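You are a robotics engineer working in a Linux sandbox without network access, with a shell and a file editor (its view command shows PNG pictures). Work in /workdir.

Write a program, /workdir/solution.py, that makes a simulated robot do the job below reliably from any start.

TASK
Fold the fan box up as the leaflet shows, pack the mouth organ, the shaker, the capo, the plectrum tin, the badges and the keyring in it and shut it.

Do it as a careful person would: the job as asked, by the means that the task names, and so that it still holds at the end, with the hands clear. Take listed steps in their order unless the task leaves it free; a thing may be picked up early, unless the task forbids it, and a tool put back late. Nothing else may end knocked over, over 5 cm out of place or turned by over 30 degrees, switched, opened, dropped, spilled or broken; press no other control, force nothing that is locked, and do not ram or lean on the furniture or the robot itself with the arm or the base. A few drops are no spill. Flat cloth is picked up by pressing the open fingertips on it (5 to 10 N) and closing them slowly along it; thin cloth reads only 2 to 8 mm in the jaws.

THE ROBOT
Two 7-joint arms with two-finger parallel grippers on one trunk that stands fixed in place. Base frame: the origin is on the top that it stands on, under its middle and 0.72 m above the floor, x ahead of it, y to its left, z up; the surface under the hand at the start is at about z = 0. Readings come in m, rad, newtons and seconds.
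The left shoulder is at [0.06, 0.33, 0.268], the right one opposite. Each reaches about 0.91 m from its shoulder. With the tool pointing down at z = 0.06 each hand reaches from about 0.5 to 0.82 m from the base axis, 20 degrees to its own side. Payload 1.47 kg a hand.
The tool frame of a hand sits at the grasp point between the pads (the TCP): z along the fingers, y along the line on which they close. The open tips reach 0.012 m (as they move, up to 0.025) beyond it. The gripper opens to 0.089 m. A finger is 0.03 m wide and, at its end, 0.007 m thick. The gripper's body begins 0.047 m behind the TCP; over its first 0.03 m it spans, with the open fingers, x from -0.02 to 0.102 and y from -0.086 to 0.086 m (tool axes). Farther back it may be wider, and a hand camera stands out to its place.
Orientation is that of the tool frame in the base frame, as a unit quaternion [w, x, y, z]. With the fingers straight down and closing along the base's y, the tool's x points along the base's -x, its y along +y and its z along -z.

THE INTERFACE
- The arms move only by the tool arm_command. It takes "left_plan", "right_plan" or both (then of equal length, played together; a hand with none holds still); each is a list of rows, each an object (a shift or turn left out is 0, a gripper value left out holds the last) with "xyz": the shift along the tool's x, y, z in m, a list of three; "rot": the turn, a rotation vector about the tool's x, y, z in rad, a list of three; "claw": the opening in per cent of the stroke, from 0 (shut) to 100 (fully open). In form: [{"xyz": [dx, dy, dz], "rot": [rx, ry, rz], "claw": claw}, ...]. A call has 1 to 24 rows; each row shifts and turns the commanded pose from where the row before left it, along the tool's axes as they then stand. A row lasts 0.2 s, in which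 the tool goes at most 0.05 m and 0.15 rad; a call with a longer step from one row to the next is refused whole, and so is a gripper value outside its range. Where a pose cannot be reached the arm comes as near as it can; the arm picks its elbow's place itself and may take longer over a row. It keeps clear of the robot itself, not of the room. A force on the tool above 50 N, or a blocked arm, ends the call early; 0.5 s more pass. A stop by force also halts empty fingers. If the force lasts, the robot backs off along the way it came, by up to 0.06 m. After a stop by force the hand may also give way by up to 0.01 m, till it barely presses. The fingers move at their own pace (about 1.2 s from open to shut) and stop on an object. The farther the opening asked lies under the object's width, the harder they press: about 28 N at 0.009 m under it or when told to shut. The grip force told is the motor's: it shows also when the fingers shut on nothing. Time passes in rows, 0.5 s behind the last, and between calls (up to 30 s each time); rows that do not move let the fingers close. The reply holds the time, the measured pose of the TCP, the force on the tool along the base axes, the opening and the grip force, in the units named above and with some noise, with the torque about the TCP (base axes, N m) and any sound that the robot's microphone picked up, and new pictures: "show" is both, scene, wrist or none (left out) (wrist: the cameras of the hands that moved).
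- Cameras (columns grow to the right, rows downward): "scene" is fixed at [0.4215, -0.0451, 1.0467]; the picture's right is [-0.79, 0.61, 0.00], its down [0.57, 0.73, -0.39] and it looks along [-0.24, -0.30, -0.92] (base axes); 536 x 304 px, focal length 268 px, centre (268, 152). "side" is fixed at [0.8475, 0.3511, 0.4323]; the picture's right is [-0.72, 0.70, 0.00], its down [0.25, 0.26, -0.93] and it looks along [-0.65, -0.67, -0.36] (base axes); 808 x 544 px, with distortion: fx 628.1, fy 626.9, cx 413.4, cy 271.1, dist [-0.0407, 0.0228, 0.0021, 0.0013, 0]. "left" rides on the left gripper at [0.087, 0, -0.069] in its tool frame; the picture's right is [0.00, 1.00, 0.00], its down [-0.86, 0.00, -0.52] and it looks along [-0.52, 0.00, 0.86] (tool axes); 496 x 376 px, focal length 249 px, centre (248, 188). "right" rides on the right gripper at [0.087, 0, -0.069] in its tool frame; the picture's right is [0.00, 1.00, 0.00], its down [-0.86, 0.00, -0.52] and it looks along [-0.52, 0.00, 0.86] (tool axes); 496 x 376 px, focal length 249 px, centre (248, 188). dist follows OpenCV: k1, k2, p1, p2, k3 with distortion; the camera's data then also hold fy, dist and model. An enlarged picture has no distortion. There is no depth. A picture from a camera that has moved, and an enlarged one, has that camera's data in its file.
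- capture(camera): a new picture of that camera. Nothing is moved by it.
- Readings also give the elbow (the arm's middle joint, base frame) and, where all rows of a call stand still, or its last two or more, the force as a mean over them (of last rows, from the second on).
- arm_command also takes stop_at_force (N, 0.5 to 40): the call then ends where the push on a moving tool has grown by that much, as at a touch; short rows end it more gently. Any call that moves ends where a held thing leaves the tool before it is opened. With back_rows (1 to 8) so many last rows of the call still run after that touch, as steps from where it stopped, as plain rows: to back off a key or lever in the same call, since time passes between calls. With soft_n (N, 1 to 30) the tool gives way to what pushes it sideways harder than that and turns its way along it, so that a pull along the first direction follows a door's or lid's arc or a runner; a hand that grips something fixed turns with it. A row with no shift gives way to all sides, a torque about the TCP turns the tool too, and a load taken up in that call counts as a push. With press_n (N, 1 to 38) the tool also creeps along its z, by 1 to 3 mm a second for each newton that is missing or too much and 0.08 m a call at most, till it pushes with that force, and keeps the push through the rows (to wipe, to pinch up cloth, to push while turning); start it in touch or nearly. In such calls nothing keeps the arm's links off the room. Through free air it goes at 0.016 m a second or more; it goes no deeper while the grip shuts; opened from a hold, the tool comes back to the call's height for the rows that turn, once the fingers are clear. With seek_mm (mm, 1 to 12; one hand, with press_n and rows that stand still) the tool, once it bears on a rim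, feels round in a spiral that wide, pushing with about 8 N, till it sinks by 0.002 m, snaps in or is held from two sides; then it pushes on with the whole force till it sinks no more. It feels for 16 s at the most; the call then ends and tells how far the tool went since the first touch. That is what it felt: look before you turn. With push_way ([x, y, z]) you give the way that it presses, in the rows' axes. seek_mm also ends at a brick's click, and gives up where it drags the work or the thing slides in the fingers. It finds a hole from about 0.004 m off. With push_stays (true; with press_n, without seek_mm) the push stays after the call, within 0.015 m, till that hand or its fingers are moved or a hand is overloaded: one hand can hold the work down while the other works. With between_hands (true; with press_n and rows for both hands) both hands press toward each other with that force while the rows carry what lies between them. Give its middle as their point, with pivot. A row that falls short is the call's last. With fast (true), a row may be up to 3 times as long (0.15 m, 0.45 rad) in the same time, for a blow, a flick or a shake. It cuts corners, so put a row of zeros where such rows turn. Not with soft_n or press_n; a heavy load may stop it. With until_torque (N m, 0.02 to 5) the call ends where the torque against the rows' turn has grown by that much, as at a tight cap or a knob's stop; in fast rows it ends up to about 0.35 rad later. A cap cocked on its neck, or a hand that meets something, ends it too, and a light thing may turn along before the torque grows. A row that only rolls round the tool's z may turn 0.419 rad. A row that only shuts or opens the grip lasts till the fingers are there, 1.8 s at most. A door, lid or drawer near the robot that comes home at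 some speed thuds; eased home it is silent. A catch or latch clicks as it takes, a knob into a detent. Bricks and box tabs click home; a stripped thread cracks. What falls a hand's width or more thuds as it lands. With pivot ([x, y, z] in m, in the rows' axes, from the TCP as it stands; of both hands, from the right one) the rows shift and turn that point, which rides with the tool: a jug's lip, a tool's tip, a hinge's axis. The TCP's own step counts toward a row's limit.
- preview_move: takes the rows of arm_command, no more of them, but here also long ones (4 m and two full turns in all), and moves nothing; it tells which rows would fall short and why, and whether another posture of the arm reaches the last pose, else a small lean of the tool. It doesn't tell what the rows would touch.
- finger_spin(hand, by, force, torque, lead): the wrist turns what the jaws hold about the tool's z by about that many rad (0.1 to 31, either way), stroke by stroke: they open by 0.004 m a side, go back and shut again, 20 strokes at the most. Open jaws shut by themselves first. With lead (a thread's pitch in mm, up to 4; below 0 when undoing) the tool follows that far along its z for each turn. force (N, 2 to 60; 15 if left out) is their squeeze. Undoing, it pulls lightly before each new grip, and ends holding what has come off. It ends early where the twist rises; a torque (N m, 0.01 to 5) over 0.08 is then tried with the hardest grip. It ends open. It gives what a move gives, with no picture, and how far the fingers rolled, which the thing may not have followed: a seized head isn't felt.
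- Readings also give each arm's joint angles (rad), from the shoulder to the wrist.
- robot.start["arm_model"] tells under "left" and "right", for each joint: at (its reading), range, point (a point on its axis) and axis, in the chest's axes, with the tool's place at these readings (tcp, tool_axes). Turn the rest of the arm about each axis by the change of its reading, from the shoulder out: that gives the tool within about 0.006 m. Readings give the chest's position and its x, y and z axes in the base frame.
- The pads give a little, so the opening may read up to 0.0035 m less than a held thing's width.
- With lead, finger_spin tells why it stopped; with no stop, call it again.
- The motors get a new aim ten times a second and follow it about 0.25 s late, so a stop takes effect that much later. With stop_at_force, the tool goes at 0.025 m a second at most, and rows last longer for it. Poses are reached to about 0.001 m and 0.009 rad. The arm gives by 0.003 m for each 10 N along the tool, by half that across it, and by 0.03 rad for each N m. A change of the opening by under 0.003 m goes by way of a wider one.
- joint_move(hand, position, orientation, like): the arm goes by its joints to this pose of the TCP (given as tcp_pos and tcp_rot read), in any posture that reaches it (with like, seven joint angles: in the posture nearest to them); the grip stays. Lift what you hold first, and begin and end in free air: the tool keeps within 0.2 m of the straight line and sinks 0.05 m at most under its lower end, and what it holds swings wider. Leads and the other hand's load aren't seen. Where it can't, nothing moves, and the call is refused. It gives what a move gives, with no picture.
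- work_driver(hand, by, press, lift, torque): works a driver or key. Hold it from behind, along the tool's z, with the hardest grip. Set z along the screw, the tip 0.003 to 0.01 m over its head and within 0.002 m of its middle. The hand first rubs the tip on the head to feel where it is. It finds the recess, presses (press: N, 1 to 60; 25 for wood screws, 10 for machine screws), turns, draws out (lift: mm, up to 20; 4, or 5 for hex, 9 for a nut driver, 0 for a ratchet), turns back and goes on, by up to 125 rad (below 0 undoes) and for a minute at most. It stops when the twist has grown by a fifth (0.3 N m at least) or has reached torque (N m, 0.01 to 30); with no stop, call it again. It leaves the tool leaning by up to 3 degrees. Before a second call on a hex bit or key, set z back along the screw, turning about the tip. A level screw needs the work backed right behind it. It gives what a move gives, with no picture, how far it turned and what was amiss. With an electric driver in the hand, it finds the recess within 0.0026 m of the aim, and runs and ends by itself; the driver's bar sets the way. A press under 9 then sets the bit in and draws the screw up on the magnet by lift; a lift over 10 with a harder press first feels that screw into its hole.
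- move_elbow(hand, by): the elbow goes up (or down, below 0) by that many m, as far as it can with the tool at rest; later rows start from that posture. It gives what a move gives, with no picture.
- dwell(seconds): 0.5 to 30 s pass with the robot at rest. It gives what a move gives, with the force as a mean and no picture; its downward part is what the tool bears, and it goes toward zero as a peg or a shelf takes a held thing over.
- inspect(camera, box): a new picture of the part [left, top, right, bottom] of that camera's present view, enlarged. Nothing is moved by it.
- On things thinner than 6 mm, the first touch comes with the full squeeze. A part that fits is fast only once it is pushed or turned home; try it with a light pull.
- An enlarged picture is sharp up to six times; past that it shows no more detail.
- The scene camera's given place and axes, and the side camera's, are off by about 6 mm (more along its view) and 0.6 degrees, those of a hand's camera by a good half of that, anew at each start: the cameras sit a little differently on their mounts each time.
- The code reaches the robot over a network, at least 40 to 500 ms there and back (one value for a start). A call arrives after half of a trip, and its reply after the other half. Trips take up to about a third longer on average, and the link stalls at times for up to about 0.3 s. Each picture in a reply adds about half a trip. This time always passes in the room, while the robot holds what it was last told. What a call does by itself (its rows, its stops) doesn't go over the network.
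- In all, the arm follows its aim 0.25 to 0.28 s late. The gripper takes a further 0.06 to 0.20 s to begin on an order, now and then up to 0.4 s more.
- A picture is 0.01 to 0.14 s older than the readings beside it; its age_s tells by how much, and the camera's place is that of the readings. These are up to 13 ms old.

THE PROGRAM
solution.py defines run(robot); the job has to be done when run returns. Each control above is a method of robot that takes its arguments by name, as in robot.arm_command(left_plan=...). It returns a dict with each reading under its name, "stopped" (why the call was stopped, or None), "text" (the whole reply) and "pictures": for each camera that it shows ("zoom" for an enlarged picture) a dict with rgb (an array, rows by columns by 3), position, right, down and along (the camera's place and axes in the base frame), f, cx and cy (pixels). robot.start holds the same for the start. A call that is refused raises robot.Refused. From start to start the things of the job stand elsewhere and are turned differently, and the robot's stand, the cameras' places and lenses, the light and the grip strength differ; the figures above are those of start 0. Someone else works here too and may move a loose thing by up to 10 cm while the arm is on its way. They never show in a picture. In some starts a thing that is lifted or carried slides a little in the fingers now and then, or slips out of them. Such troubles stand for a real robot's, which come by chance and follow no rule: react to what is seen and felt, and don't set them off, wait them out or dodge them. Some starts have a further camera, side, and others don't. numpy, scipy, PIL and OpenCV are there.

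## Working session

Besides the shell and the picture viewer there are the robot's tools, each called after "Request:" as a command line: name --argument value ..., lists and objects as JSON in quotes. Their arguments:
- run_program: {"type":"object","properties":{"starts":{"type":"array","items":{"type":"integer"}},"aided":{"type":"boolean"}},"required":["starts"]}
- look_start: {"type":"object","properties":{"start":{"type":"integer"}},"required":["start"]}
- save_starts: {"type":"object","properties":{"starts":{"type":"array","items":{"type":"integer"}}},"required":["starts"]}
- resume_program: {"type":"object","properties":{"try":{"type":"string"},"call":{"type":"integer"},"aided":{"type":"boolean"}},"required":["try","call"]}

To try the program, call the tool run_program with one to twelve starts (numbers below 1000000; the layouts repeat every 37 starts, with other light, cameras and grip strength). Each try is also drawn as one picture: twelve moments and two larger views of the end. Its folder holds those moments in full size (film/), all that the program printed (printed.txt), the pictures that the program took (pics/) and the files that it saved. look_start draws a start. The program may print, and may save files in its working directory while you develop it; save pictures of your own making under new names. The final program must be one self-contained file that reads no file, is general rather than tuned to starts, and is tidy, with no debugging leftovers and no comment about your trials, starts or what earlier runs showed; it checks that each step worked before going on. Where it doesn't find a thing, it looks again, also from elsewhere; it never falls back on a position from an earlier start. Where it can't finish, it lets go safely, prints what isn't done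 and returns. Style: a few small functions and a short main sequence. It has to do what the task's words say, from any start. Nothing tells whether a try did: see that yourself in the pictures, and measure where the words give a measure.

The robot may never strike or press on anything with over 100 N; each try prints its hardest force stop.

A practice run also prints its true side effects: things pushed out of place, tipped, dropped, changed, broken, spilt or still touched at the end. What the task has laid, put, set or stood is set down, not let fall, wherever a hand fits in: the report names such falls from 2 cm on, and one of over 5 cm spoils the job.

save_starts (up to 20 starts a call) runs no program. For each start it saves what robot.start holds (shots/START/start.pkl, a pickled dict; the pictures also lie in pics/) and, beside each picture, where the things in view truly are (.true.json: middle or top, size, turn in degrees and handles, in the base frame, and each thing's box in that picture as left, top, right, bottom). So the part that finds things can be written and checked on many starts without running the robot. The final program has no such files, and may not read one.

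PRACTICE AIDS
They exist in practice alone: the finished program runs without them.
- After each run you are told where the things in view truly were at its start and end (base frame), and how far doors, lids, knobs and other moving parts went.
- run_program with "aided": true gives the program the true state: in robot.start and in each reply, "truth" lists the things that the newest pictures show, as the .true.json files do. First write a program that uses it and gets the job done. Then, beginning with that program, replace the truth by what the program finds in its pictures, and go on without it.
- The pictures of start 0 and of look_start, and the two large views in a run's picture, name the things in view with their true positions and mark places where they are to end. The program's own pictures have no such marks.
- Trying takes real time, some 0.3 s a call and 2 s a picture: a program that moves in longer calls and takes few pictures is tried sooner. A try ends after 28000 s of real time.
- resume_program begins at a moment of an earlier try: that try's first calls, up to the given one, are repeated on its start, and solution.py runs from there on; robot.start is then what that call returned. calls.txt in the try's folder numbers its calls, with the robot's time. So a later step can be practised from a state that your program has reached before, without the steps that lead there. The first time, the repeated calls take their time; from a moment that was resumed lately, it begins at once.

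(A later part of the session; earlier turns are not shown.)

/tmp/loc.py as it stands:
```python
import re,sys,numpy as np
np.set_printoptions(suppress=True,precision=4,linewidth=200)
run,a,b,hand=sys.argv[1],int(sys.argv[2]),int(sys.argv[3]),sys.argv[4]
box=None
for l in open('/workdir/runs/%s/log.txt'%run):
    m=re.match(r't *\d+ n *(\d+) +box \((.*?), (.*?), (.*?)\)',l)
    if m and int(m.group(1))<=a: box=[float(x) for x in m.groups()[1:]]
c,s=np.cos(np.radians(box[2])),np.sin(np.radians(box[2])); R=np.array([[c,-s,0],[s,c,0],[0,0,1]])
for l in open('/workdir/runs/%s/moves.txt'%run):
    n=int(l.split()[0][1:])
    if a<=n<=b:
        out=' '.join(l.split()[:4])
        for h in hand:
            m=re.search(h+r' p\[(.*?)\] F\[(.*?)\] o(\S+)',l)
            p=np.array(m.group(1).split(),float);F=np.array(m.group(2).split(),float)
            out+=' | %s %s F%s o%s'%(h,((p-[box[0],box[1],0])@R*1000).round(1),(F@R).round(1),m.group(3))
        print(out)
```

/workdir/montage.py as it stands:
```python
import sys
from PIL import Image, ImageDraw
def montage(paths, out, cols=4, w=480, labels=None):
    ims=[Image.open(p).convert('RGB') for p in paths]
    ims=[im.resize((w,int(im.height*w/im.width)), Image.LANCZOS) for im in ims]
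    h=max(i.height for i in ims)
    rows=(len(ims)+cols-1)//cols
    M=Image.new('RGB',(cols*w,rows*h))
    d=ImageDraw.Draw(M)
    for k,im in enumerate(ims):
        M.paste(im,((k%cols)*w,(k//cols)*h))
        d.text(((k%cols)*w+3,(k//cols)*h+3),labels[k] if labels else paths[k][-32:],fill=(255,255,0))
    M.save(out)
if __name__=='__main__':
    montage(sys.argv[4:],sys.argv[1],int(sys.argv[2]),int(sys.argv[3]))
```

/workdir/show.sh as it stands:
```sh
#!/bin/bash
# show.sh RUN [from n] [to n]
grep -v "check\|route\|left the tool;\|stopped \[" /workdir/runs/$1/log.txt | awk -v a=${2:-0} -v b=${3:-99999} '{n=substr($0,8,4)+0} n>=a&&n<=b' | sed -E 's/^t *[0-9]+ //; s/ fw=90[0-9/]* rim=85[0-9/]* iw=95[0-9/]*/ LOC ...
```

```bash
cd /workdir && W=190 ./show.sh 061_start1 620 | grep -v "STAGE\|edge"| cut -c1-150; echo;  ./show.sh 061_start2 760 790| cut -c1-150; grep "n 697\|n697" runs/061_start1/log.txt | cut -c1-250;  ./show.sh 061_start2 400 470| cut -c1-150
```

```text
n662 box (0.176, -0.044, -66.8) a0.95 err [2.6 0.2] 0.2 LOCK flap=45 rbe=90/87 rw=102 lbe=89/86 lw=100/100
n662 station ['back wall', 'mouth organ', 'shaker'] 0.023 (0.360, 0.040, -56.8)
n677 box (0.359, 0.037, -56.8) a0.95 err [ 1.3 -0.5] 0.2 LOCK flap=44 rbe=88/87 rw=102 lbe=88/86 lw=100/100
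n677 plan l 1 31 room 0.023
n697 l hand out of reach, approached as far as the arm can: row 16 (row 16: the arm would meet the other arm; short by 0.01 m and 0.017 rad)
n697 TROUBLE the l hand was stopped (fell short)
n704 box (0.359, 0.035, -56.6) a0.92 err [ 1.2 -1.1] 0.4 LOCK bw=14 lid=14/14 flap=45/45 rbe=87/87 rw=101/100 lbe=84/87 lw=102/100
n704 station ['back wall', 'mouth organ', 'shaker'] 0.024 (0.360, 0.040, -46.6)
n720 box (0.360, 0.038, -46.5) a0.95 err [ 0.9 -0.3] 0.5 LOCK bw=13/14 lid=15/14 flap=44/45 rbe=88/87 rw=101/100 lbe=87/86 lw=101/100
n720 plan l 0 24 room 0.024
n748 box (0.360, 0.039, -46.8) a0.94 err [0.5 0.5] 0.2 LOCK bw=27 lid=18/14 flap=41/43 rbe=85 rw=100/100 lbe=85/86 lw=102/100
n751 item mouth organ 0.82 (0.287, -0.175, 24.0) [0.286, -0.175, 0.019] -155.0
n751 item shaker 0.82 (0.348, -0.322, 24.0) [0.348, -0.323, 0.018] -154.0
n751 item capo 0.55 (0.317, -0.249, 21.0) [0.317, -0.249, 0.017] -159.0
n751 item plectrum tin 0.86 (0.186, -0.219, 18.0) [0.185, -0.218, 0.016] -160.0
n751 item badges 0.51 (0.245, -0.364, 0.0) [0.247, -0.365, 0.017] -157.0
n751 item keyring 0.76 (0.216, -0.292, 27.0) [0.216, -0.292, 0.018] -153.0
n751 take mouth organ l 8 room 0.037
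n757 item mouth organ 0.72 (0.285, -0.174, 24.0) [0.286, -0.175, 0.019] -155.0
n766 box (0.359, 0.039, -46.4) a0.82 err [-0.2 0.5] 0.6 LOCK bw=27/30 lid=18/14 flap=41/43 rbe=85/87 rw=100 lbe=85/86 lw=102/100
n766 item mouth organ 0.69 (0.343, 0.100, 42.0) [0.344, 0.101, 0.014] -137.0
n766 take shaker r 0 room 0.045
n770 item shaker 0.76 (0.350, -0.322, 27.0) [0.348, -0.323, 0.018] -154.0
n779 box (0.360, 0.038, -46.7) a0.91 err [ 0.7 -0.1] 0.3 LOCK bw=27 lid=18 flap=41 rbe=85 rw=100 lbe=85/86 lw=102
n779 item shaker 0.77 (0.332, 0.016, 42.0) [0.331, 0.015, 0.013] -136.0
n779 take capo l 1 room 0.061
n784 item capo 0.45 (0.320, -0.250, 21.0) [0.317, -0.249, 0.017] -159.0
n784 TROUBLE the capo has been moved
n789 item capo 0.54 (0.318, -0.249, 21.0) [0.317, -0.249, 0.017] -159.0
n789 take capo l 1 room 0.060
n794 item capo 0.45 (0.320, -0.250, 21.0) [0.317, -0.249, 0.017] -159.0
n794 TROUBLE the capo has been moved
n798 item capo 0.57 (0.318, -0.249, 21.0) [0.317, -0.249, 0.017] -159.0
n798 take capo l 1 room 0.060
n803 item capo 0.45 (0.320, -0.250, 21.0) [0.317, -0.249, 0.017] -159.0
n803 TROUBLE the capo has been moved
n807 item capo 0.56 (0.317, -0.249, 21.0) [0.317, -0.249, 0.017] -159.0
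n807 take capo l 1 room 0.061
n812 item capo 0.45 (0.320, -0.250, 21.0) [0.317, -0.249, 0.017] -159.0
n812 TROUBLE the capo has been moved
n816 item capo 0.55 (0.318, -0.249, 21.0) [0.317, -0.249, 0.017] -159.0
n816 take capo l 1 room 0.060
n821 item capo 0.43 (0.318, -0.250, 21.0) [0.317, -0.249, 0.017] -159.0
n821 TROUBLE the capo has been moved
n821 TROUBLE the capo has been moved
n822 END

n767 box (0.380, -0.005, 22.0) a0.75 err [-0.1 -0.4] 1.0 LOCK bw=26/30 lid=15/9 flap=39 rbe=87/90 rw=100 lbe=85/87 lw=105/100
n767 item badges 0.75 (0.420, 0.044, 0.0) [0.42, 0.043, 0.012] -27.0
n767 STAGE ['keyring']
n767 take keyring l 37 room 0.023
n772 item keyring 0.91 (0.200, -0.257, 0.0) [0.2, -0.259, 0.018] -180.0
n777 TROUBLE the fingers missed the keyring
n782 item keyring 0.56 (0.215, -0.353, 0.0) [0.215, -0.354, 0.018] 178.0
n782 station ['keyring', 'lid'] 0.000 (0.320, 0.040, 22.0)
n782 station ['keyring'] 0.000 (0.320, 0.040, 22.0)
n782 TROUBLE there is no place at which the arms have room for the keyring
n787 box (0.381, -0.005, 21.7) a0.82 err [ 0.8 -0.9] 0.7 LOCK bw=26 lid=16/9 flap=37/46 rbe=86 rw=99/101 lbe=86 lw=106/100
n787 station ['keyring', 'lid'] 0.000 (0.320, 0.040, 21.7)
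n787 station ['keyring'] 0.000 (0.320, 0.040, 21.7)
n787 TROUBLE there is no place at which the arms have room for the keyring
t1252 n697       left hand out of reach, approached as far as the arm can: row 16 (row 16: the arm would meet the other arm; short by 0.01 m and 0.017 rad)
t1252 n697 TROUBLE the left hand was stopped (fell short)
n402 box (0.360, 0.038, 10.9) a0.88 err [0.4 2.3] -0.1 fw=33/33 rim=41/45 rs=91/90 rfe=83/85 rbe=85/84 ls=85/83 lfe=80/83 lbe=80
n402 plan r 2 49 room 0.026
n436 TROUBLE the r hand has caught the card
n442 box (0.372, 0.041, 10.6) a0.97 err [1. 2.3] 0.6 fw=47/52 rim=56/57 iw=58/50 rs=92 rfe=88/87 rbe=85/84 ls=84/83 lfe=94/83 lbe=80/80
n442 plan r 0 56 room 0.031
```

```bash
cd /workdir && ./show.sh 061_start11 | cut -c1-130 | head -70; python3 /tmp/loc.py 061_start11 52 76 lr | cut -c1-170; tail -4 runs/061_start11/moves.txt | cut -c1-200; tail -3 runs/061_start11/calls.txt | cut -c1-500
```

```text
n 27 box (0.255, 0.014, 9.2) a0.96 err [0.9 0.3] 0.2 
n 27 STAGE ['r side', 'l side']
n 27 station ['l side', 'r side', 'r front ear'] 0.027 (0.320, 0.000, 9.2)
n 44 box (0.301, 0.005, 9.8) a0.90 err [1.7 0.4] -0.2 
n 44 plan l 0 20 room 0.032
n 66 edge 0.007 [15.28 1.49 1.34]
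n 77 edge None [3.71 1.96 4.42]
n 86 edge None [ 3.3 -0.02 1.77]
n 95 edge None [1.53 0.21 2.03]
n 96 TROUBLE the pad slips off the edge of the card
n102 box (0.279, 0.006, 9.7) a0.93 err [ 1.2 -0.2] -0.3 rs=5/1
n102 plan l 7 54 room 0.029
n123 edge 0.008 [15.03 1.84 0.8 ]
n133 edge 0.016 [15.13 0.19 0.54]
n144 edge 0.017 [15.9 -0.66 -5.07]
n145 TROUBLE the l hand was stopped row 3 the force on the tool passed its limit a
n151 box (0.248, 0.004, 9.2) a0.90 err [ 1.4 -0.2] 0.2 
n151 station ['l side', 'r side', 'r front ear'] 0.027 (0.320, 0.000, 9.2)
n168 box (0.301, 0.002, 10.3) a0.90 err [2.2 0.6] 0.3 
n168 plan l 3 20 room 0.030
n191 edge 0.008 [16.25 1.89 1.02]
n202 edge None [4.63 0.78 2.86]
n211 edge None [ 1.74 -0.5 2.08]
n220 edge None [ 1.73 -0.3 1.75]
n221 TROUBLE the pad slips off the edge of the card
n227 box (0.278, 0.003, 10.4) a0.92 err [1.7 0.1] 0.4 rs=4/1
n227 plan l 5 8 room 0.027
n247 edge 0.007 [15.93 1.7 0.74]
n257 edge None [3.42 0.87 2.77]
n265 edge None [2.18 1.05 2.67]
n274 edge None [1.63 0.55 1.79]
n275 TROUBLE the pad slips off the edge of the card
n281 box (0.257, 0.004, 8.7) a0.93 err [1.3 0.1] -0.3 
n281 station ['l side', 'r side', 'r front ear'] 0.028 (0.320, 0.000, 8.7)
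n292 TROUBLE joint_move was refused (it found no way there; nothing moved)
n292 TROUBLE joint_move was refused (it found no way there; nothing moved)
n292 TROUBLE joint_move was refused (it found no way there; nothing moved)
n292 TROUBLE joint_move was refused (it found no way there; nothing moved)
n292 TROUBLE joint_move was refused (it found no way there; nothing moved)
n292 TROUBLE joint_move was refused (it found no way there; nothing moved)
n292 END
n52 t115 arm_c ['r3'] | l [ 42.3 158.5 254.5] F[ 0.  -0.1  0.3] o0.0888 | r [-55.5 -49.4  30.9] F[-8.  -5.  30.6] o0.0000
n53 t117 arm_c ['r3'] | l [ 42.3 158.5 254.4] F[-0. -0. -0.] o0.0888 | r [-55.5 -49.4  30.9] F[-7.4 -3.3 29. ] o0.0000
n54 t120 joint l | l [146.7 -50.4 150.1] F[0.5 0.6 0.8] o0.0888 | r [-55.4 -49.3  31. ] F[-6.1 -3.5 29.2] o0.0000
n55 t122 arm_c ['l1'] | l [146.4 -50.2 150. ] F[ 0.1 -0.   0.2] o0.0501 | r [-55.4 -49.3  31. ] F[-6.9 -3.4 29.2] o0.0000
n57 t123 arm_c ['l2'] | l [142.1 -50.  110.1] F[-0.3  0.8  0.6] o0.0501 | r [-55.4 -49.3  31. ] F[-7.  -2.9 29. ] o0.0000
n58 t127 arm_c ['l3'] | l [134.2 -50.2  32.2] F[ 0.8  0.6 -0.7] o0.0501 | r [-55.3 -49.2  31. ] F[-6.3 -2.4 28.4] o0.0000
n60 t129 arm_c ['l4'] | l [134.4 -50.   32.4] F[ 0.1 -0.2  0.3] o0.0501 | r [-55.2 -49.2  31. ] F[-6.4 -2.8 28.7] o0.0000
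n61 t131 arm_c ['l7'] | l [134.3 -50.1  23.9] F[-0.3  0.4 -0.2] o0.0501 | r [-55.2 -49.2  31. ] F[-6.1 -3.  28.7] o0.0000
n62 t132 arm_c ['l3'] | l [134.2 -50.1  23.1] F[ 0.1 -0.4 -0.1] o0.0501 | r [-55.1 -49.1  31. ] F[-6.3 -2.7 28.6] o0.0000
n63 t133 arm_c ['l3'] | l [134.4 -50.2  22.8] F[0.1 0.  1.7] o0.0501 | r [-55.1 -49.1  31. ] F[-6.4 -2.9 28.7] o0.0000
n64 t136 arm_c ['l7'] | l [122.4 -49.7  21.6] F[ 8.2 -1.6  1. ] o0.0516 | r [-55.2 -49.1  31. ] F[-4.5 -2.2 27.6] o0.0000
n65 t137 arm_c ['l4'] | l [121.1 -49.7  22.4] F[13.6 -2.1  0.5] o0.0520 | r [-55.3 -49.1  31. ] F[-4.7 -2.  27.5] o0.0000
n66 t138 arm_c ['l3'] | l [120.3 -48.8  22.7] F[15.3 -1.1  1.3] o0.0527 | r [-55.5 -49.   31. ] F[-5.4 -1.5 27.4] o0.0000
n67 t139 arm_c ['l7'] | l [119.8 -49.1  27.7] F[-0.4 -0.2  0.7] o0.0498 | r [-55.9 -48.9  31.5] F[-0.5 -0.6  1.5] o0.0000
n68 t141 arm_c ['l6'] | l [103.  -49.5  48.5] F[0.2 0.  0.1] o0.0498 | r [-55.8 -48.8  31.5] F[-0.5  0.1  2.3] o0.0000
n69 t143 arm_c ['l3'] | l [139.7 -49.8  52.3] F[-0.3 -0.5 -0.5] o0.0498 | r [-55.7 -48.8  31.5] F[-1.1  0.9  2.7] o0.0000
n70 t144 arm_c ['l4'] | l [133.2 -50.   31.8] F[ 0.1  0.2 -0.5] o0.0498 | r [-55.7 -48.8  31.5] F[-0.4  0.5  2.3] o0.0000
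n71 t146 arm_c ['l7'] | l [134.9 -49.7  24. ] F[ 0.2 -0.   0.3] o0.0498 | r [-55.7 -48.8  31.5] F[-0.2  0.6  2.4] o0.0000
n72 t148 arm_c ['l3'] | l [135.1 -49.5  22.9] F[-0.1  0.3  0.3] o0.0498 | r [-55.7 -48.8  31.5] F[-0.6  0.6  2.5] o0.0000
n73 t149 arm_c ['l3'] | l [135.2 -49.6  22.7] F[-0.1  0.4  2. ] o0.0498 | r [-55.7 -48.9  31.5] F[-0.2  0.4  2.4] o0.0000
n74 t151 arm_c ['l7'] | l [118.4 -50.1  20.3] F[ 1.2 -0.4  2.2] o0.0509 | r [-55.7 -48.9  31.5] F[-0.2  0.3  2.3] o0.0000
n75 t152 arm_c ['l4'] | l [114.8 -49.1  20.1] F[ 3.8 -0.6  2.4] o0.0512 | r [-56.4 -48.9  31.5] F[-1.4 -0.   3.1] o0.0000
n76 t154 arm_c ['l4'] | l [110.1 -49.3  20.1] F[3.8 0.3 2.9] o0.0512 | r [-56.5 -49.   31.5] F[-1.4 -0.3  3.3] o0.0000
n289 t532 arm_c ['r8'] l p[0.33   0.4804 0.3604] F[-0.07 -0.16 -0.03] o0.0499 | r p[0.2536 0.0637 0.0274] F[-0.02  0.31  4.02] o0.0000
n290 t533 arm_c ['r3'] l p[0.3299 0.4804 0.3604] F[-0.1   0.03  0.26] o0.0499 | r p[0.2536 0.0637 0.0271] F[-0.77 -1.59  8.36] o0.0000
n291 t535 arm_c ['r8'] l p[0.3299 0.4804 0.3604] F[ 0.1 -0.9  0.1] o0.0499 | r p[0.3151 0.0606 0.0273] F[-3.6 -0.3  9.5] o0.0000
n292 t537 arm_c ['r4'] l p[0.33   0.4804 0.3604] F[ 1.8 -0.2  0.4] o0.0499 | r p[0.3428 0.0577 0.1486] F[-0.6 -0.4 -0.1] o0.0000
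290 532.8 s arm_command
291 535.0 s arm_command
292 536.7 s arm_command
```

```bash
cd /workdir && ./show.sh 061_start0 280 340 | grep box | tail -2| cut -c1-160; python3 /tmp/loc.py 061_start0 349 355 rl | cut -c1-150;  python3 /tmp/loc.py 061_start2 413 436 rl | cut -c1-150; grep "n 4[1-3][0-9]\|n4[1-3][0-9]" runs/061_start2/log.txt | grep -v check | cut -c1-120; for s in 1 6 15; do awk '/STAGE..*tabs/{p=1} /STAGE.*wing/{p=0} p' runs/061_start$s/log.txt | grep "plan\|heard\|TROUBLE\|box" | sed -E 's/agree.*\] *[-0-9.]* / /; s/ fw=90.*iw=95[0-9/]*//; s/ (rs|ls|rfe|lfe)=90[/0-9]*//g' | cut -c6-120; done
```

```text
n297 box (0.297, -0.037, 40.0) a0.95 err [-1.2 1.3] -0.0 fw=37/37 rim=13/42 iw=31/1 rfe=85/86 rbe=83/84 ls=91/90 lfe=86/86 lbe=84/82
n338 box (0.299, -0.040, 40.0) a0.95 err [-1.4 1.1] 0.0 LOCK rbe=82/84 lbe=84/82
n350 t707 arm_c ['r3'] | r [  18.5 -247.9  111.1] F[-0.3 -0.1  0.8] o0.0500 | l [-17.3 116.   30.9] F[-0.7  1.8 13.2] o0.0000
n351 t711 arm_c ['r3'] | r [   3.7 -196.4   68.6] F[ 0.2 -1.2  0.2] o0.0500 | l [-17.3 116.   30.9] F[-0.6  2.4 13.9] o0.0000
n353 t714 arm_c ['r12'] | r [ 18.2 -71.2  99.6] F[-0.7  0.4  0.2] o0.0300 | l [-17.3 116.   30.9] F[-0.2  0.9 13.1] o0.0000
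n354 t716 arm_c ['r3'] | r [ 11.1 -87.9  67. ] F[-1.1  1.  -0.2] o0.0380 | l [-17.1 116.2  31.4] F[1.  1.3 1.8] o0.0000
n355 t717 arm_c ['l4'] | r [ 12.6 -87.8  69.2] F[0.3 0.7 2.2] o0.0375 | l [ 58.4 116.5 155.8] F[-0.9  0.8  0.1] o0.0000
n413 t816 joint r | r [  32.8 -296.8  152. ] F[ 0.2  0.1 -0.2] o0.0501 | l [ 29.8 120.4  29.5] F[-1.1  1.8 12.5] o0.0000
n415 t817 arm_c ['r3'] | r [  18.3 -250.9  112. ] F[ 0.7 -0.   0.1] o0.0501 | l [ 29.8 120.4  29.6] F[-0.4  0.8 13.4] o0.0000
n416 t820 arm_c ['r3'] | r [   5.5 -198.5   68.8] F[1.4 0.1 0.2] o0.0501 | l [ 29.8 120.4  29.5] F[-1.6  1.5 12.8] o0.0000
n418 t822 arm_c ['r4'] | r [   7.4 -115.1   79.6] F[ 0.1 -1.2  0.1] o0.0501 | l [ 29.8 120.4  29.6] F[-1.6  2.1 12.9] o0.0000
n419 t824 arm_c ['r4'] | r [  6.6 -97.9  81.1] F[ 1.4 -2.9  1.2] o0.0504 | l [ 29.8 120.4  29.6] F[-1.2  1.7 12.7] o0.0000
n420 t826 arm_c ['r4'] | r [  5.4 -91.8  78.4] F[ 0.3 -3.4  1.4] o0.0467 | l [ 29.8 120.4  29.6] F[-0.9  1.6 12.9] o0.0000
n421 t827 arm_c ['r4'] | r [  5.7 -88.4  76.3] F[-0.2 -3.8  3. ] o0.0424 | l [ 29.8 120.4  29.6] F[-1.1  1.4 13. ] o0.0000
n422 t829 arm_c ['r4'] | r [  5.7 -85.   73.9] F[ 0.  -3.5  3.9] o0.0388 | l [ 29.9 120.4  29.6] F[-1.4  2.3 13.2] o0.0000
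n423 t830 arm_c ['r4'] | r [  5.9 -81.4  70.7] F[-0.7 -3.5  5. ] o0.0352 | l [ 29.9 120.4  29.6] F[-0.8  1.7 12.8] o0.0000
n424 t832 arm_c ['r4'] | r [  6.1 -78.6  68.7] F[-0.2 -0.5  5.8] o0.0319 | l [ 29.9 120.3  29.6] F[-1.3  1.5 12.4] o0.0000
n425 t833 arm_c ['r3'] | r [  6.3 -80.   65.9] F[-1.  -0.5  8.7] o0.0294 | l [ 29.9 120.3  29.6] F[-1.1  1.3 12.7] o0.0000
n426 t834 arm_c ['r3'] | r [  6.6 -82.   62.2] F[-1.6 -1.3  9. ] o0.0261 | l [ 29.9 120.3  29.6] F[-0.9  1.8 12.7] o0.0000
n427 t836 arm_c ['r3'] | r [  7.4 -82.2  56.4] F[ 0.6 -0.5  8.4] o0.0254 | l [ 29.9 120.3  29.6] F[-0.8  1.7 12.6] o0.0000
n428 t837 arm_c ['r3'] | r [  6.5 -82.2  50.3] F[0.9 0.3 6.2] o0.0254 | l [ 29.9 120.3  29.6] F[-0.8  1.5 12.6] o0.0000
n429 t838 arm_c ['r3'] | r [  6.8 -82.2  43.9] F[0.8 0.2 5.5] o0.0254 | l [ 29.9 120.3  29.6] F[-1.   1.5 12.4] o0.0000
n430 t839 arm_c ['r2'] | r [  5.7 -80.6  42.6] F[-1.9  2.   2.7] o0.0313 | l [ 29.9 120.2  29.6] F[-0.9  0.4 12.8] o0.0000
n431 t841 arm_c ['l4'] | r [  5.8 -81.2  42.4] F[0.4 0.9 3.2] o0.0313 | l [ 27.2 149.  152.1] F[ 0.4  0.2 -0.1] o0.0000
n432 t842 arm_c ['r4'] | r [  7.6 -90.2  44.6] F[-1.2 -0.   5.7] o0.0248 | l [ 27.5 148.7 152.3] F[ 0.1 -0.2 -0.3] o0.0000
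n433 t843 arm_c ['r1'] | r [  7.6 -90.2  44.5] F[-0.7 -1.   5.9] o0.0245 | l [ 27.5 148.7 152.3] F[ 0.3  0.  -0.1] o0.0000
n434 t845 arm_c ['r1'] | r [  7.7 -90.7  44.1] F[-0.1 -0.6  2.5] o0.0308 | l [ 27.5 148.7 152.3] F[-0.  -0.  -0.1] o0.0000
n435 t846 arm_c ['r2'] | r [ 15.7 -80.2  99. ] F[-0.5 -0.4 -0.2] o0.0302 | l [ 27.5 148.8 152.3] F[-0.1  0.4 -0.5] o0.0000
n436 t848 arm_c ['r1'] | r [ 16.  -80.6  99.2] F[-0.1  0.2  0.2] o0.0148 | l [ 27.5 148.7 152.3] F[-0.1 -0.   0. ] o0.0000
t 848 n436 TROUBLE the right hand has caught the card
 n412   box (0.3414, 0.1185, 4.2)  fw=36/35 rim=44/43 rs=92/90 rfe=82/85 rbe=78/78 ls=91/90 lfe=84/85 lbe=81
 n412   plan right 2 49 room 0.025
 n434       stopped ['right_plan'] stopped in row 3 (right hand): the held thing left the tool; the commanded pose 
 n437       stopped ['right_plan'] stopped in row 3 (right hand): the held thing left the tool; the commanded pose 
 n438       stopped ['right_plan'] stopped in row 1 (right hand): the held thing left the tool; the commanded pose 
 n439       stopped ['right_plan'] stopped in row 1 (right hand): the held thing left the tool; the commanded pose 
 n451       heard: click, click
 n460   box (0.3423, 0.1076, 3.3)  rbe=78/78 lbe=81
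 n460   plan left 0 40 room 0.038
 n483   box (0.3414, 0.1066, 3.2)  rbe=87/87 lbe=81
 n483   plan left 6 25 room 0.033
 n506   box (0.3412, 0.1063, 3.2)  rbe=87/87 lbe=87
 n390   plan right 0 57 room 0.045
 n410       stopped ['right_plan'] stopped in row 4 (right hand): the held thing left the tool; the commanded pose 
 n415       stopped ['right_plan'] stopped in row 3 (right hand): the held thing left the tool; the commanded pose 
 n428       heard: click, click
 n435   box (0.4003, 0.1152, 19.6)  rbe=84/85 lbe=78
 n435   plan left 4 40 room 0.055
 n459   box (0.3995, 0.1141, 19.5)  rbe=90/91 lbe=78
 n459   plan left 10 40 room 0.023
 n482   box (0.3989, 0.1132, 19.4)  rbe=90/91 lbe=87
 n382   plan left 4 48 room 0.042
 n402       stopped ['left_plan'] stopped in row 4 (left hand): the held thing left the tool; the commanded pose is
 n405       stopped ['left_plan'] stopped in row 3 (left hand): the held thing left the tool; the commanded pose is
 n407       stopped ['left_plan'] stopped in row 3 (left hand): the held thing left the tool; the commanded pose is
 n419       heard: click, click
 n428   box (0.2988, 0.0479, 173.0)  rbe=81 lbe=81/81
 n428   plan right 4 40 room 0.039
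 n450   box (0.2989, 0.0483, 172.9)  rbe=89 lbe=81/81
 n450   plan right 0 35 room 0.038
 n471   box (0.2989, 0.0490, 173.0)  rbe=89 lbe=87/88
```

```bash
cd /workdir && grep -v "check\|route" runs/061_start0/log.txt | awk '{n=substr($0,8,4)+0} n>=255&&n<=340' | sed -E 's/ (rfe|lfe|rbe|lbe)=[0-9/]*//g' | cut -c6-150; python3 montage.py /tmp/m.png 1 1000 runs/061_start0/0297_look.jpg runs/061_start0/0338_look.jpg
```

```text
 n269   box (0.2976, -0.0380, 39.7) agree 0.94 err [-1.4  1. ] -0.3 fw=37/37 rim=14/42 iw=31/1 rs=86 ls=87/86
 n269 STAGE ['right side', 'left side'] real 615
 n269   plan right 0 None room 0.092
 n283   box (0.2971, -0.0384, 39.8) agree 0.95 err [-0.9  1.6] -0.2 fw=37/37 rim=13/42 iw=31/1 rs=90 ls=87/86
 n283   plan left 0 None room 0.087
 n297   box (0.2978, -0.0377, 40.0) agree 0.95 err [-1.2  1.3] -0.0 fw=37/37 rim=13/42 iw=31/1 rs=90 ls=91/90
 n297 STAGE ['tabs'] real 670
 n297   plan right 0 23 room 0.045
 n338   box (0.2996, -0.0409, 40.0) agree 0.95 err [-1.4  1.1] 0.0 fw=90/89 rim=85/71 iw=95/103 rs=90 ls=90/90
 n338   plan right 2 23 room 0.061
```

View /tmp/m.png

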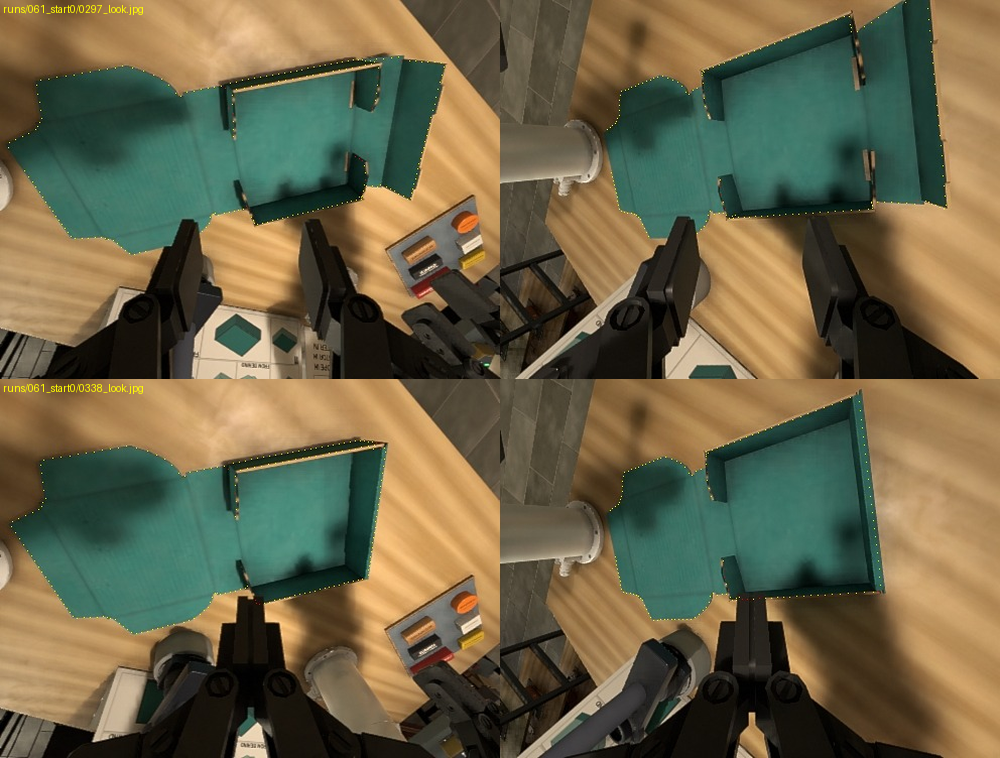

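```bash
cd /workdir && python3 /tmp/loc.py 061_start0 312 334 r | cut -c1-150; echo; python3 /tmp/loc.py 061_start0 380 400 r | cut -c1-150; echo;  python3 /tmp/loc.py 061_start6 416 431 r | cut -c1-150
```

```text
n312 t638 arm_c ['r4'] | r [ -0.3 -97.6  79.1] F[-0.6 -2.1  0.5] o0.0505
n313 t639 arm_c ['r4'] | r [ -0.  -92.8  77.8] F[ 0.8 -1.3  1. ] o0.0469
n314 t641 arm_c ['r4'] | r [ -0.5 -88.8  76.1] F[ 1.  -1.1  1.6] o0.0425
n315 t642 arm_c ['r4'] | r [  0.2 -85.   73.2] F[-1.2 -0.7  1.8] o0.0389
n316 t644 arm_c ['r4'] | r [  0.5 -82.2  70.3] F[-1.3  0.3  2.9] o0.0364
n317 t646 arm_c ['r4'] | r [  0.5 -81.7  68.5] F[-0.5 -1.7  5. ] o0.0268
n318 t647 arm_c ['r3'] | r [  1.  -79.8  66.9] F[-3.8 -4.6 11.7] o0.0307
n319 t649 arm_c ['r3'] | r [  1.1 -81.7  63.5] F[-4.2 -3.3 13. ] o0.0271
n320 t650 arm_c ['r3'] | r [  2.1 -82.2  57.9] F[-2.  -3.2 11.2] o0.0251
n321 t651 arm_c ['r3'] | r [  2.7 -82.2  52.9] F[-0.7 -3.5 11.2] o0.0251
n322 t653 arm_c ['r3'] | r [  2.7 -82.3  45.4] F[ 0.2 -3.3 10. ] o0.0251
n323 t654 arm_c ['r2'] | r [  1.3 -80.5  43.6] F[-0.1  0.5  3.4] o0.0308
n324 t656 arm_c ['l4'] | r [  1.  -80.7  43.6] F[1.5 0.1 2.3] o0.0308
n325 t657 arm_c ['r4'] | r [  1.2 -89.6  45.1] F[ 0.3 -0.2  5. ] o0.0231
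n326 t658 arm_c ['r1'] | r [  1.  -89.7  44.9] F[ 0.5 -1.6  5.4] o0.0224
n327 t660 arm_c ['r1'] | r [  0.6 -89.5  44.7] F[-0.3 -0.4  1.3] o0.0294
n328 t661 arm_c ['r2'] | r [ -1. -78. 101.] F[-0.   0.6  0.3] o0.0294
n329 t662 arm_c ['r1'] | r [ -0.8 -78.2 100.9] F[-0.2 -0.1 -0. ] o0.0003
n330 t664 arm_c ['r4'] | r [ -0.1 -79.7  87.8] F[-0.1  0.2 -0.1] o0.0003
n331 t666 arm_c ['r8'] | r [  0.7 -82.6  77.7] F[-2.2  1.   7. ] o0.0003
n332 t668 arm_c ['r3'] | r [  0.6 -82.6  77.6] F[-0.7  1.1  8. ] o0.0003
n333 t669 arm_c ['r3'] | r [  0.7 -82.7  77.3] F[-1.8  1.1 10.1] o0.0003
n334 t670 arm_c ['r3'] | r [ -1.  -67.3 154.9] F[ 0.1 -0.8  0.7] o0.0003

n380 t776 arm_c ['r4'] | r [  0.2 -81.6  69.7] F[ 0.1 -2.3  0.4] o0.0367
n381 t777 arm_c ['r4'] | r [  0.5 -79.3  66.4] F[ 0.1 -2.1  1.7] o0.0328
n382 t779 arm_c ['r3'] | r [ -0.3 -80.8  63.3] F[-0.2 -3.   3.4] o0.0283
n383 t780 arm_c ['r1'] | r [  1.2 -80.8  62.7] F[-0.8 -1.   1.1] o0.0283
n384 t781 arm_c ['r3'] | r [  1.  -81.3  59.7] F[ 0.5 -1.1  2.6] o0.0255
n385 t783 arm_c ['r3'] | r [  0.6 -83.3  53.2] F[-0.1  0.7  1.4] o0.0255
n386 t784 arm_c ['r3'] | r [  0.9 -81.9  47.2] F[-0.  -0.7  2.7] o0.0248
n387 t785 arm_c ['r3'] | r [  0.6 -82.2  41. ] F[1.2 0.  1.7] o0.0248
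n388 t787 arm_c ['r2'] | r [  0.2 -81.5  40.9] F[-0.7 -0.6  0.6] o0.0304
n389 t788 arm_c ['l4'] | r [  0.5 -81.1  40.9] F[-0.5 -0.4  0.5] o0.0304
n390 t790 arm_c ['r4'] | r [  0.4 -89.2  43.1] F[0.3 0.2 1.8] o0.0177
n391 t792 arm_c ['r1'] | r [  1.4 -88.9  43.9] F[-0.4 -0.5  3.4] o0.0135
n392 t794 arm_c ['r1'] | r [  1.2 -89.1  43.7] F[-0.1 -0.2  1. ] o0.0297
n393 t795 arm_c ['r2'] | r [  0.6 -80.5  99.7] F[ 0.4 -0.9 -1.2] o0.0297
n394 t797 arm_c ['r1'] | r [  0.6 -80.5  99.7] F[ 0.1 -0.2  0.4] o0.0000
n395 t798 arm_c ['r4'] | r [  0.3 -80.6  86.4] F[-0.2 -0.   0.1] o0.0000
n396 t800 arm_c ['r7'] | r [ -0.1 -81.2  78.2] F[-0.6  0.8  4.6] o0.0000
n397 t802 arm_c ['r3'] | r [ -0.1 -81.2  78. ] F[-2.4  0.2  9.4] o0.0000
n398 t803 arm_c ['r3'] | r [ -0.1 -81.2  78. ] F[-2.5  0.5  9.5] o0.0000
n399 t804 arm_c ['r3'] | r [ -0.1 -81.2  77.8] F[-1.8  0.7 10.5] o0.0000
n400 t805 arm_c ['r2'] | r [ -0.6 -67.  150.5] F[ 0.5 -0.3 -0.9] o0.0000

n416 t808 arm_c ['r1'] | r [  1.  -84.3  61.1] F[-1.   2.4  6.3] o0.0259
n417 t810 arm_c ['r3'] | r [  1.3 -84.3  55.9] F[0.4 0.3 6. ] o0.0248
n418 t811 arm_c ['r3'] | r [  2.  -83.3  50. ] F[ 0.1 -1.1  8. ] o0.0253
n419 t812 arm_c ['r3'] | r [  1.5 -82.2  42.8] F[-0.2 -0.7  6.8] o0.0253
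n420 t814 arm_c ['r2'] | r [  0.8 -82.6  42.3] F[1.5 0.7 1.7] o0.0311
n421 t815 arm_c ['l4'] | r [  0.9 -82.8  42.2] F[-0.4 -0.5  3.9] o0.0311
n422 t816 arm_c ['r4'] | r [  1.7 -90.4  45.6] F[-0.6 -0.9  4.8] o0.0212
n423 t818 arm_c ['r1'] | r [  1.4 -90.4  46.1] F[-0.  -1.9  5.8] o0.0174
n424 t820 arm_c ['r1'] | r [  1.2 -90.5  45.7] F[-0.1  0.1  0.6] o0.0301
n425 t821 arm_c ['r2'] | r [ -0.3 -79.7 100.5] F[ 0.1  0.2 -0.4] o0.0301
n426 t822 arm_c ['r1'] | r [ -0.4 -79.5 100.2] F[0.  0.1 0. ] o0.0001
n427 t824 arm_c ['r4'] | r [  0.3 -80.2  87.5] F[-0.2 -0.1  0.1] o0.0001
n428 t826 arm_c ['r8'] | r [  0.1 -81.9  77.5] F[-1.5 -0.   6.1] o0.0001
n429 t828 arm_c ['r3'] | r [  0.1 -81.9  77.3] F[-2.2  0.6  8.1] o0.0001
n430 t829 arm_c ['r3'] | r [  0.1 -81.9  77.1] F[-2.6  0.5  9.8] o0.0001
n431 t830 arm_c ['r3'] | r [ -2.1 -69.2 156. ] F[-0.2 -0.2 -0.9] o0.0001
```

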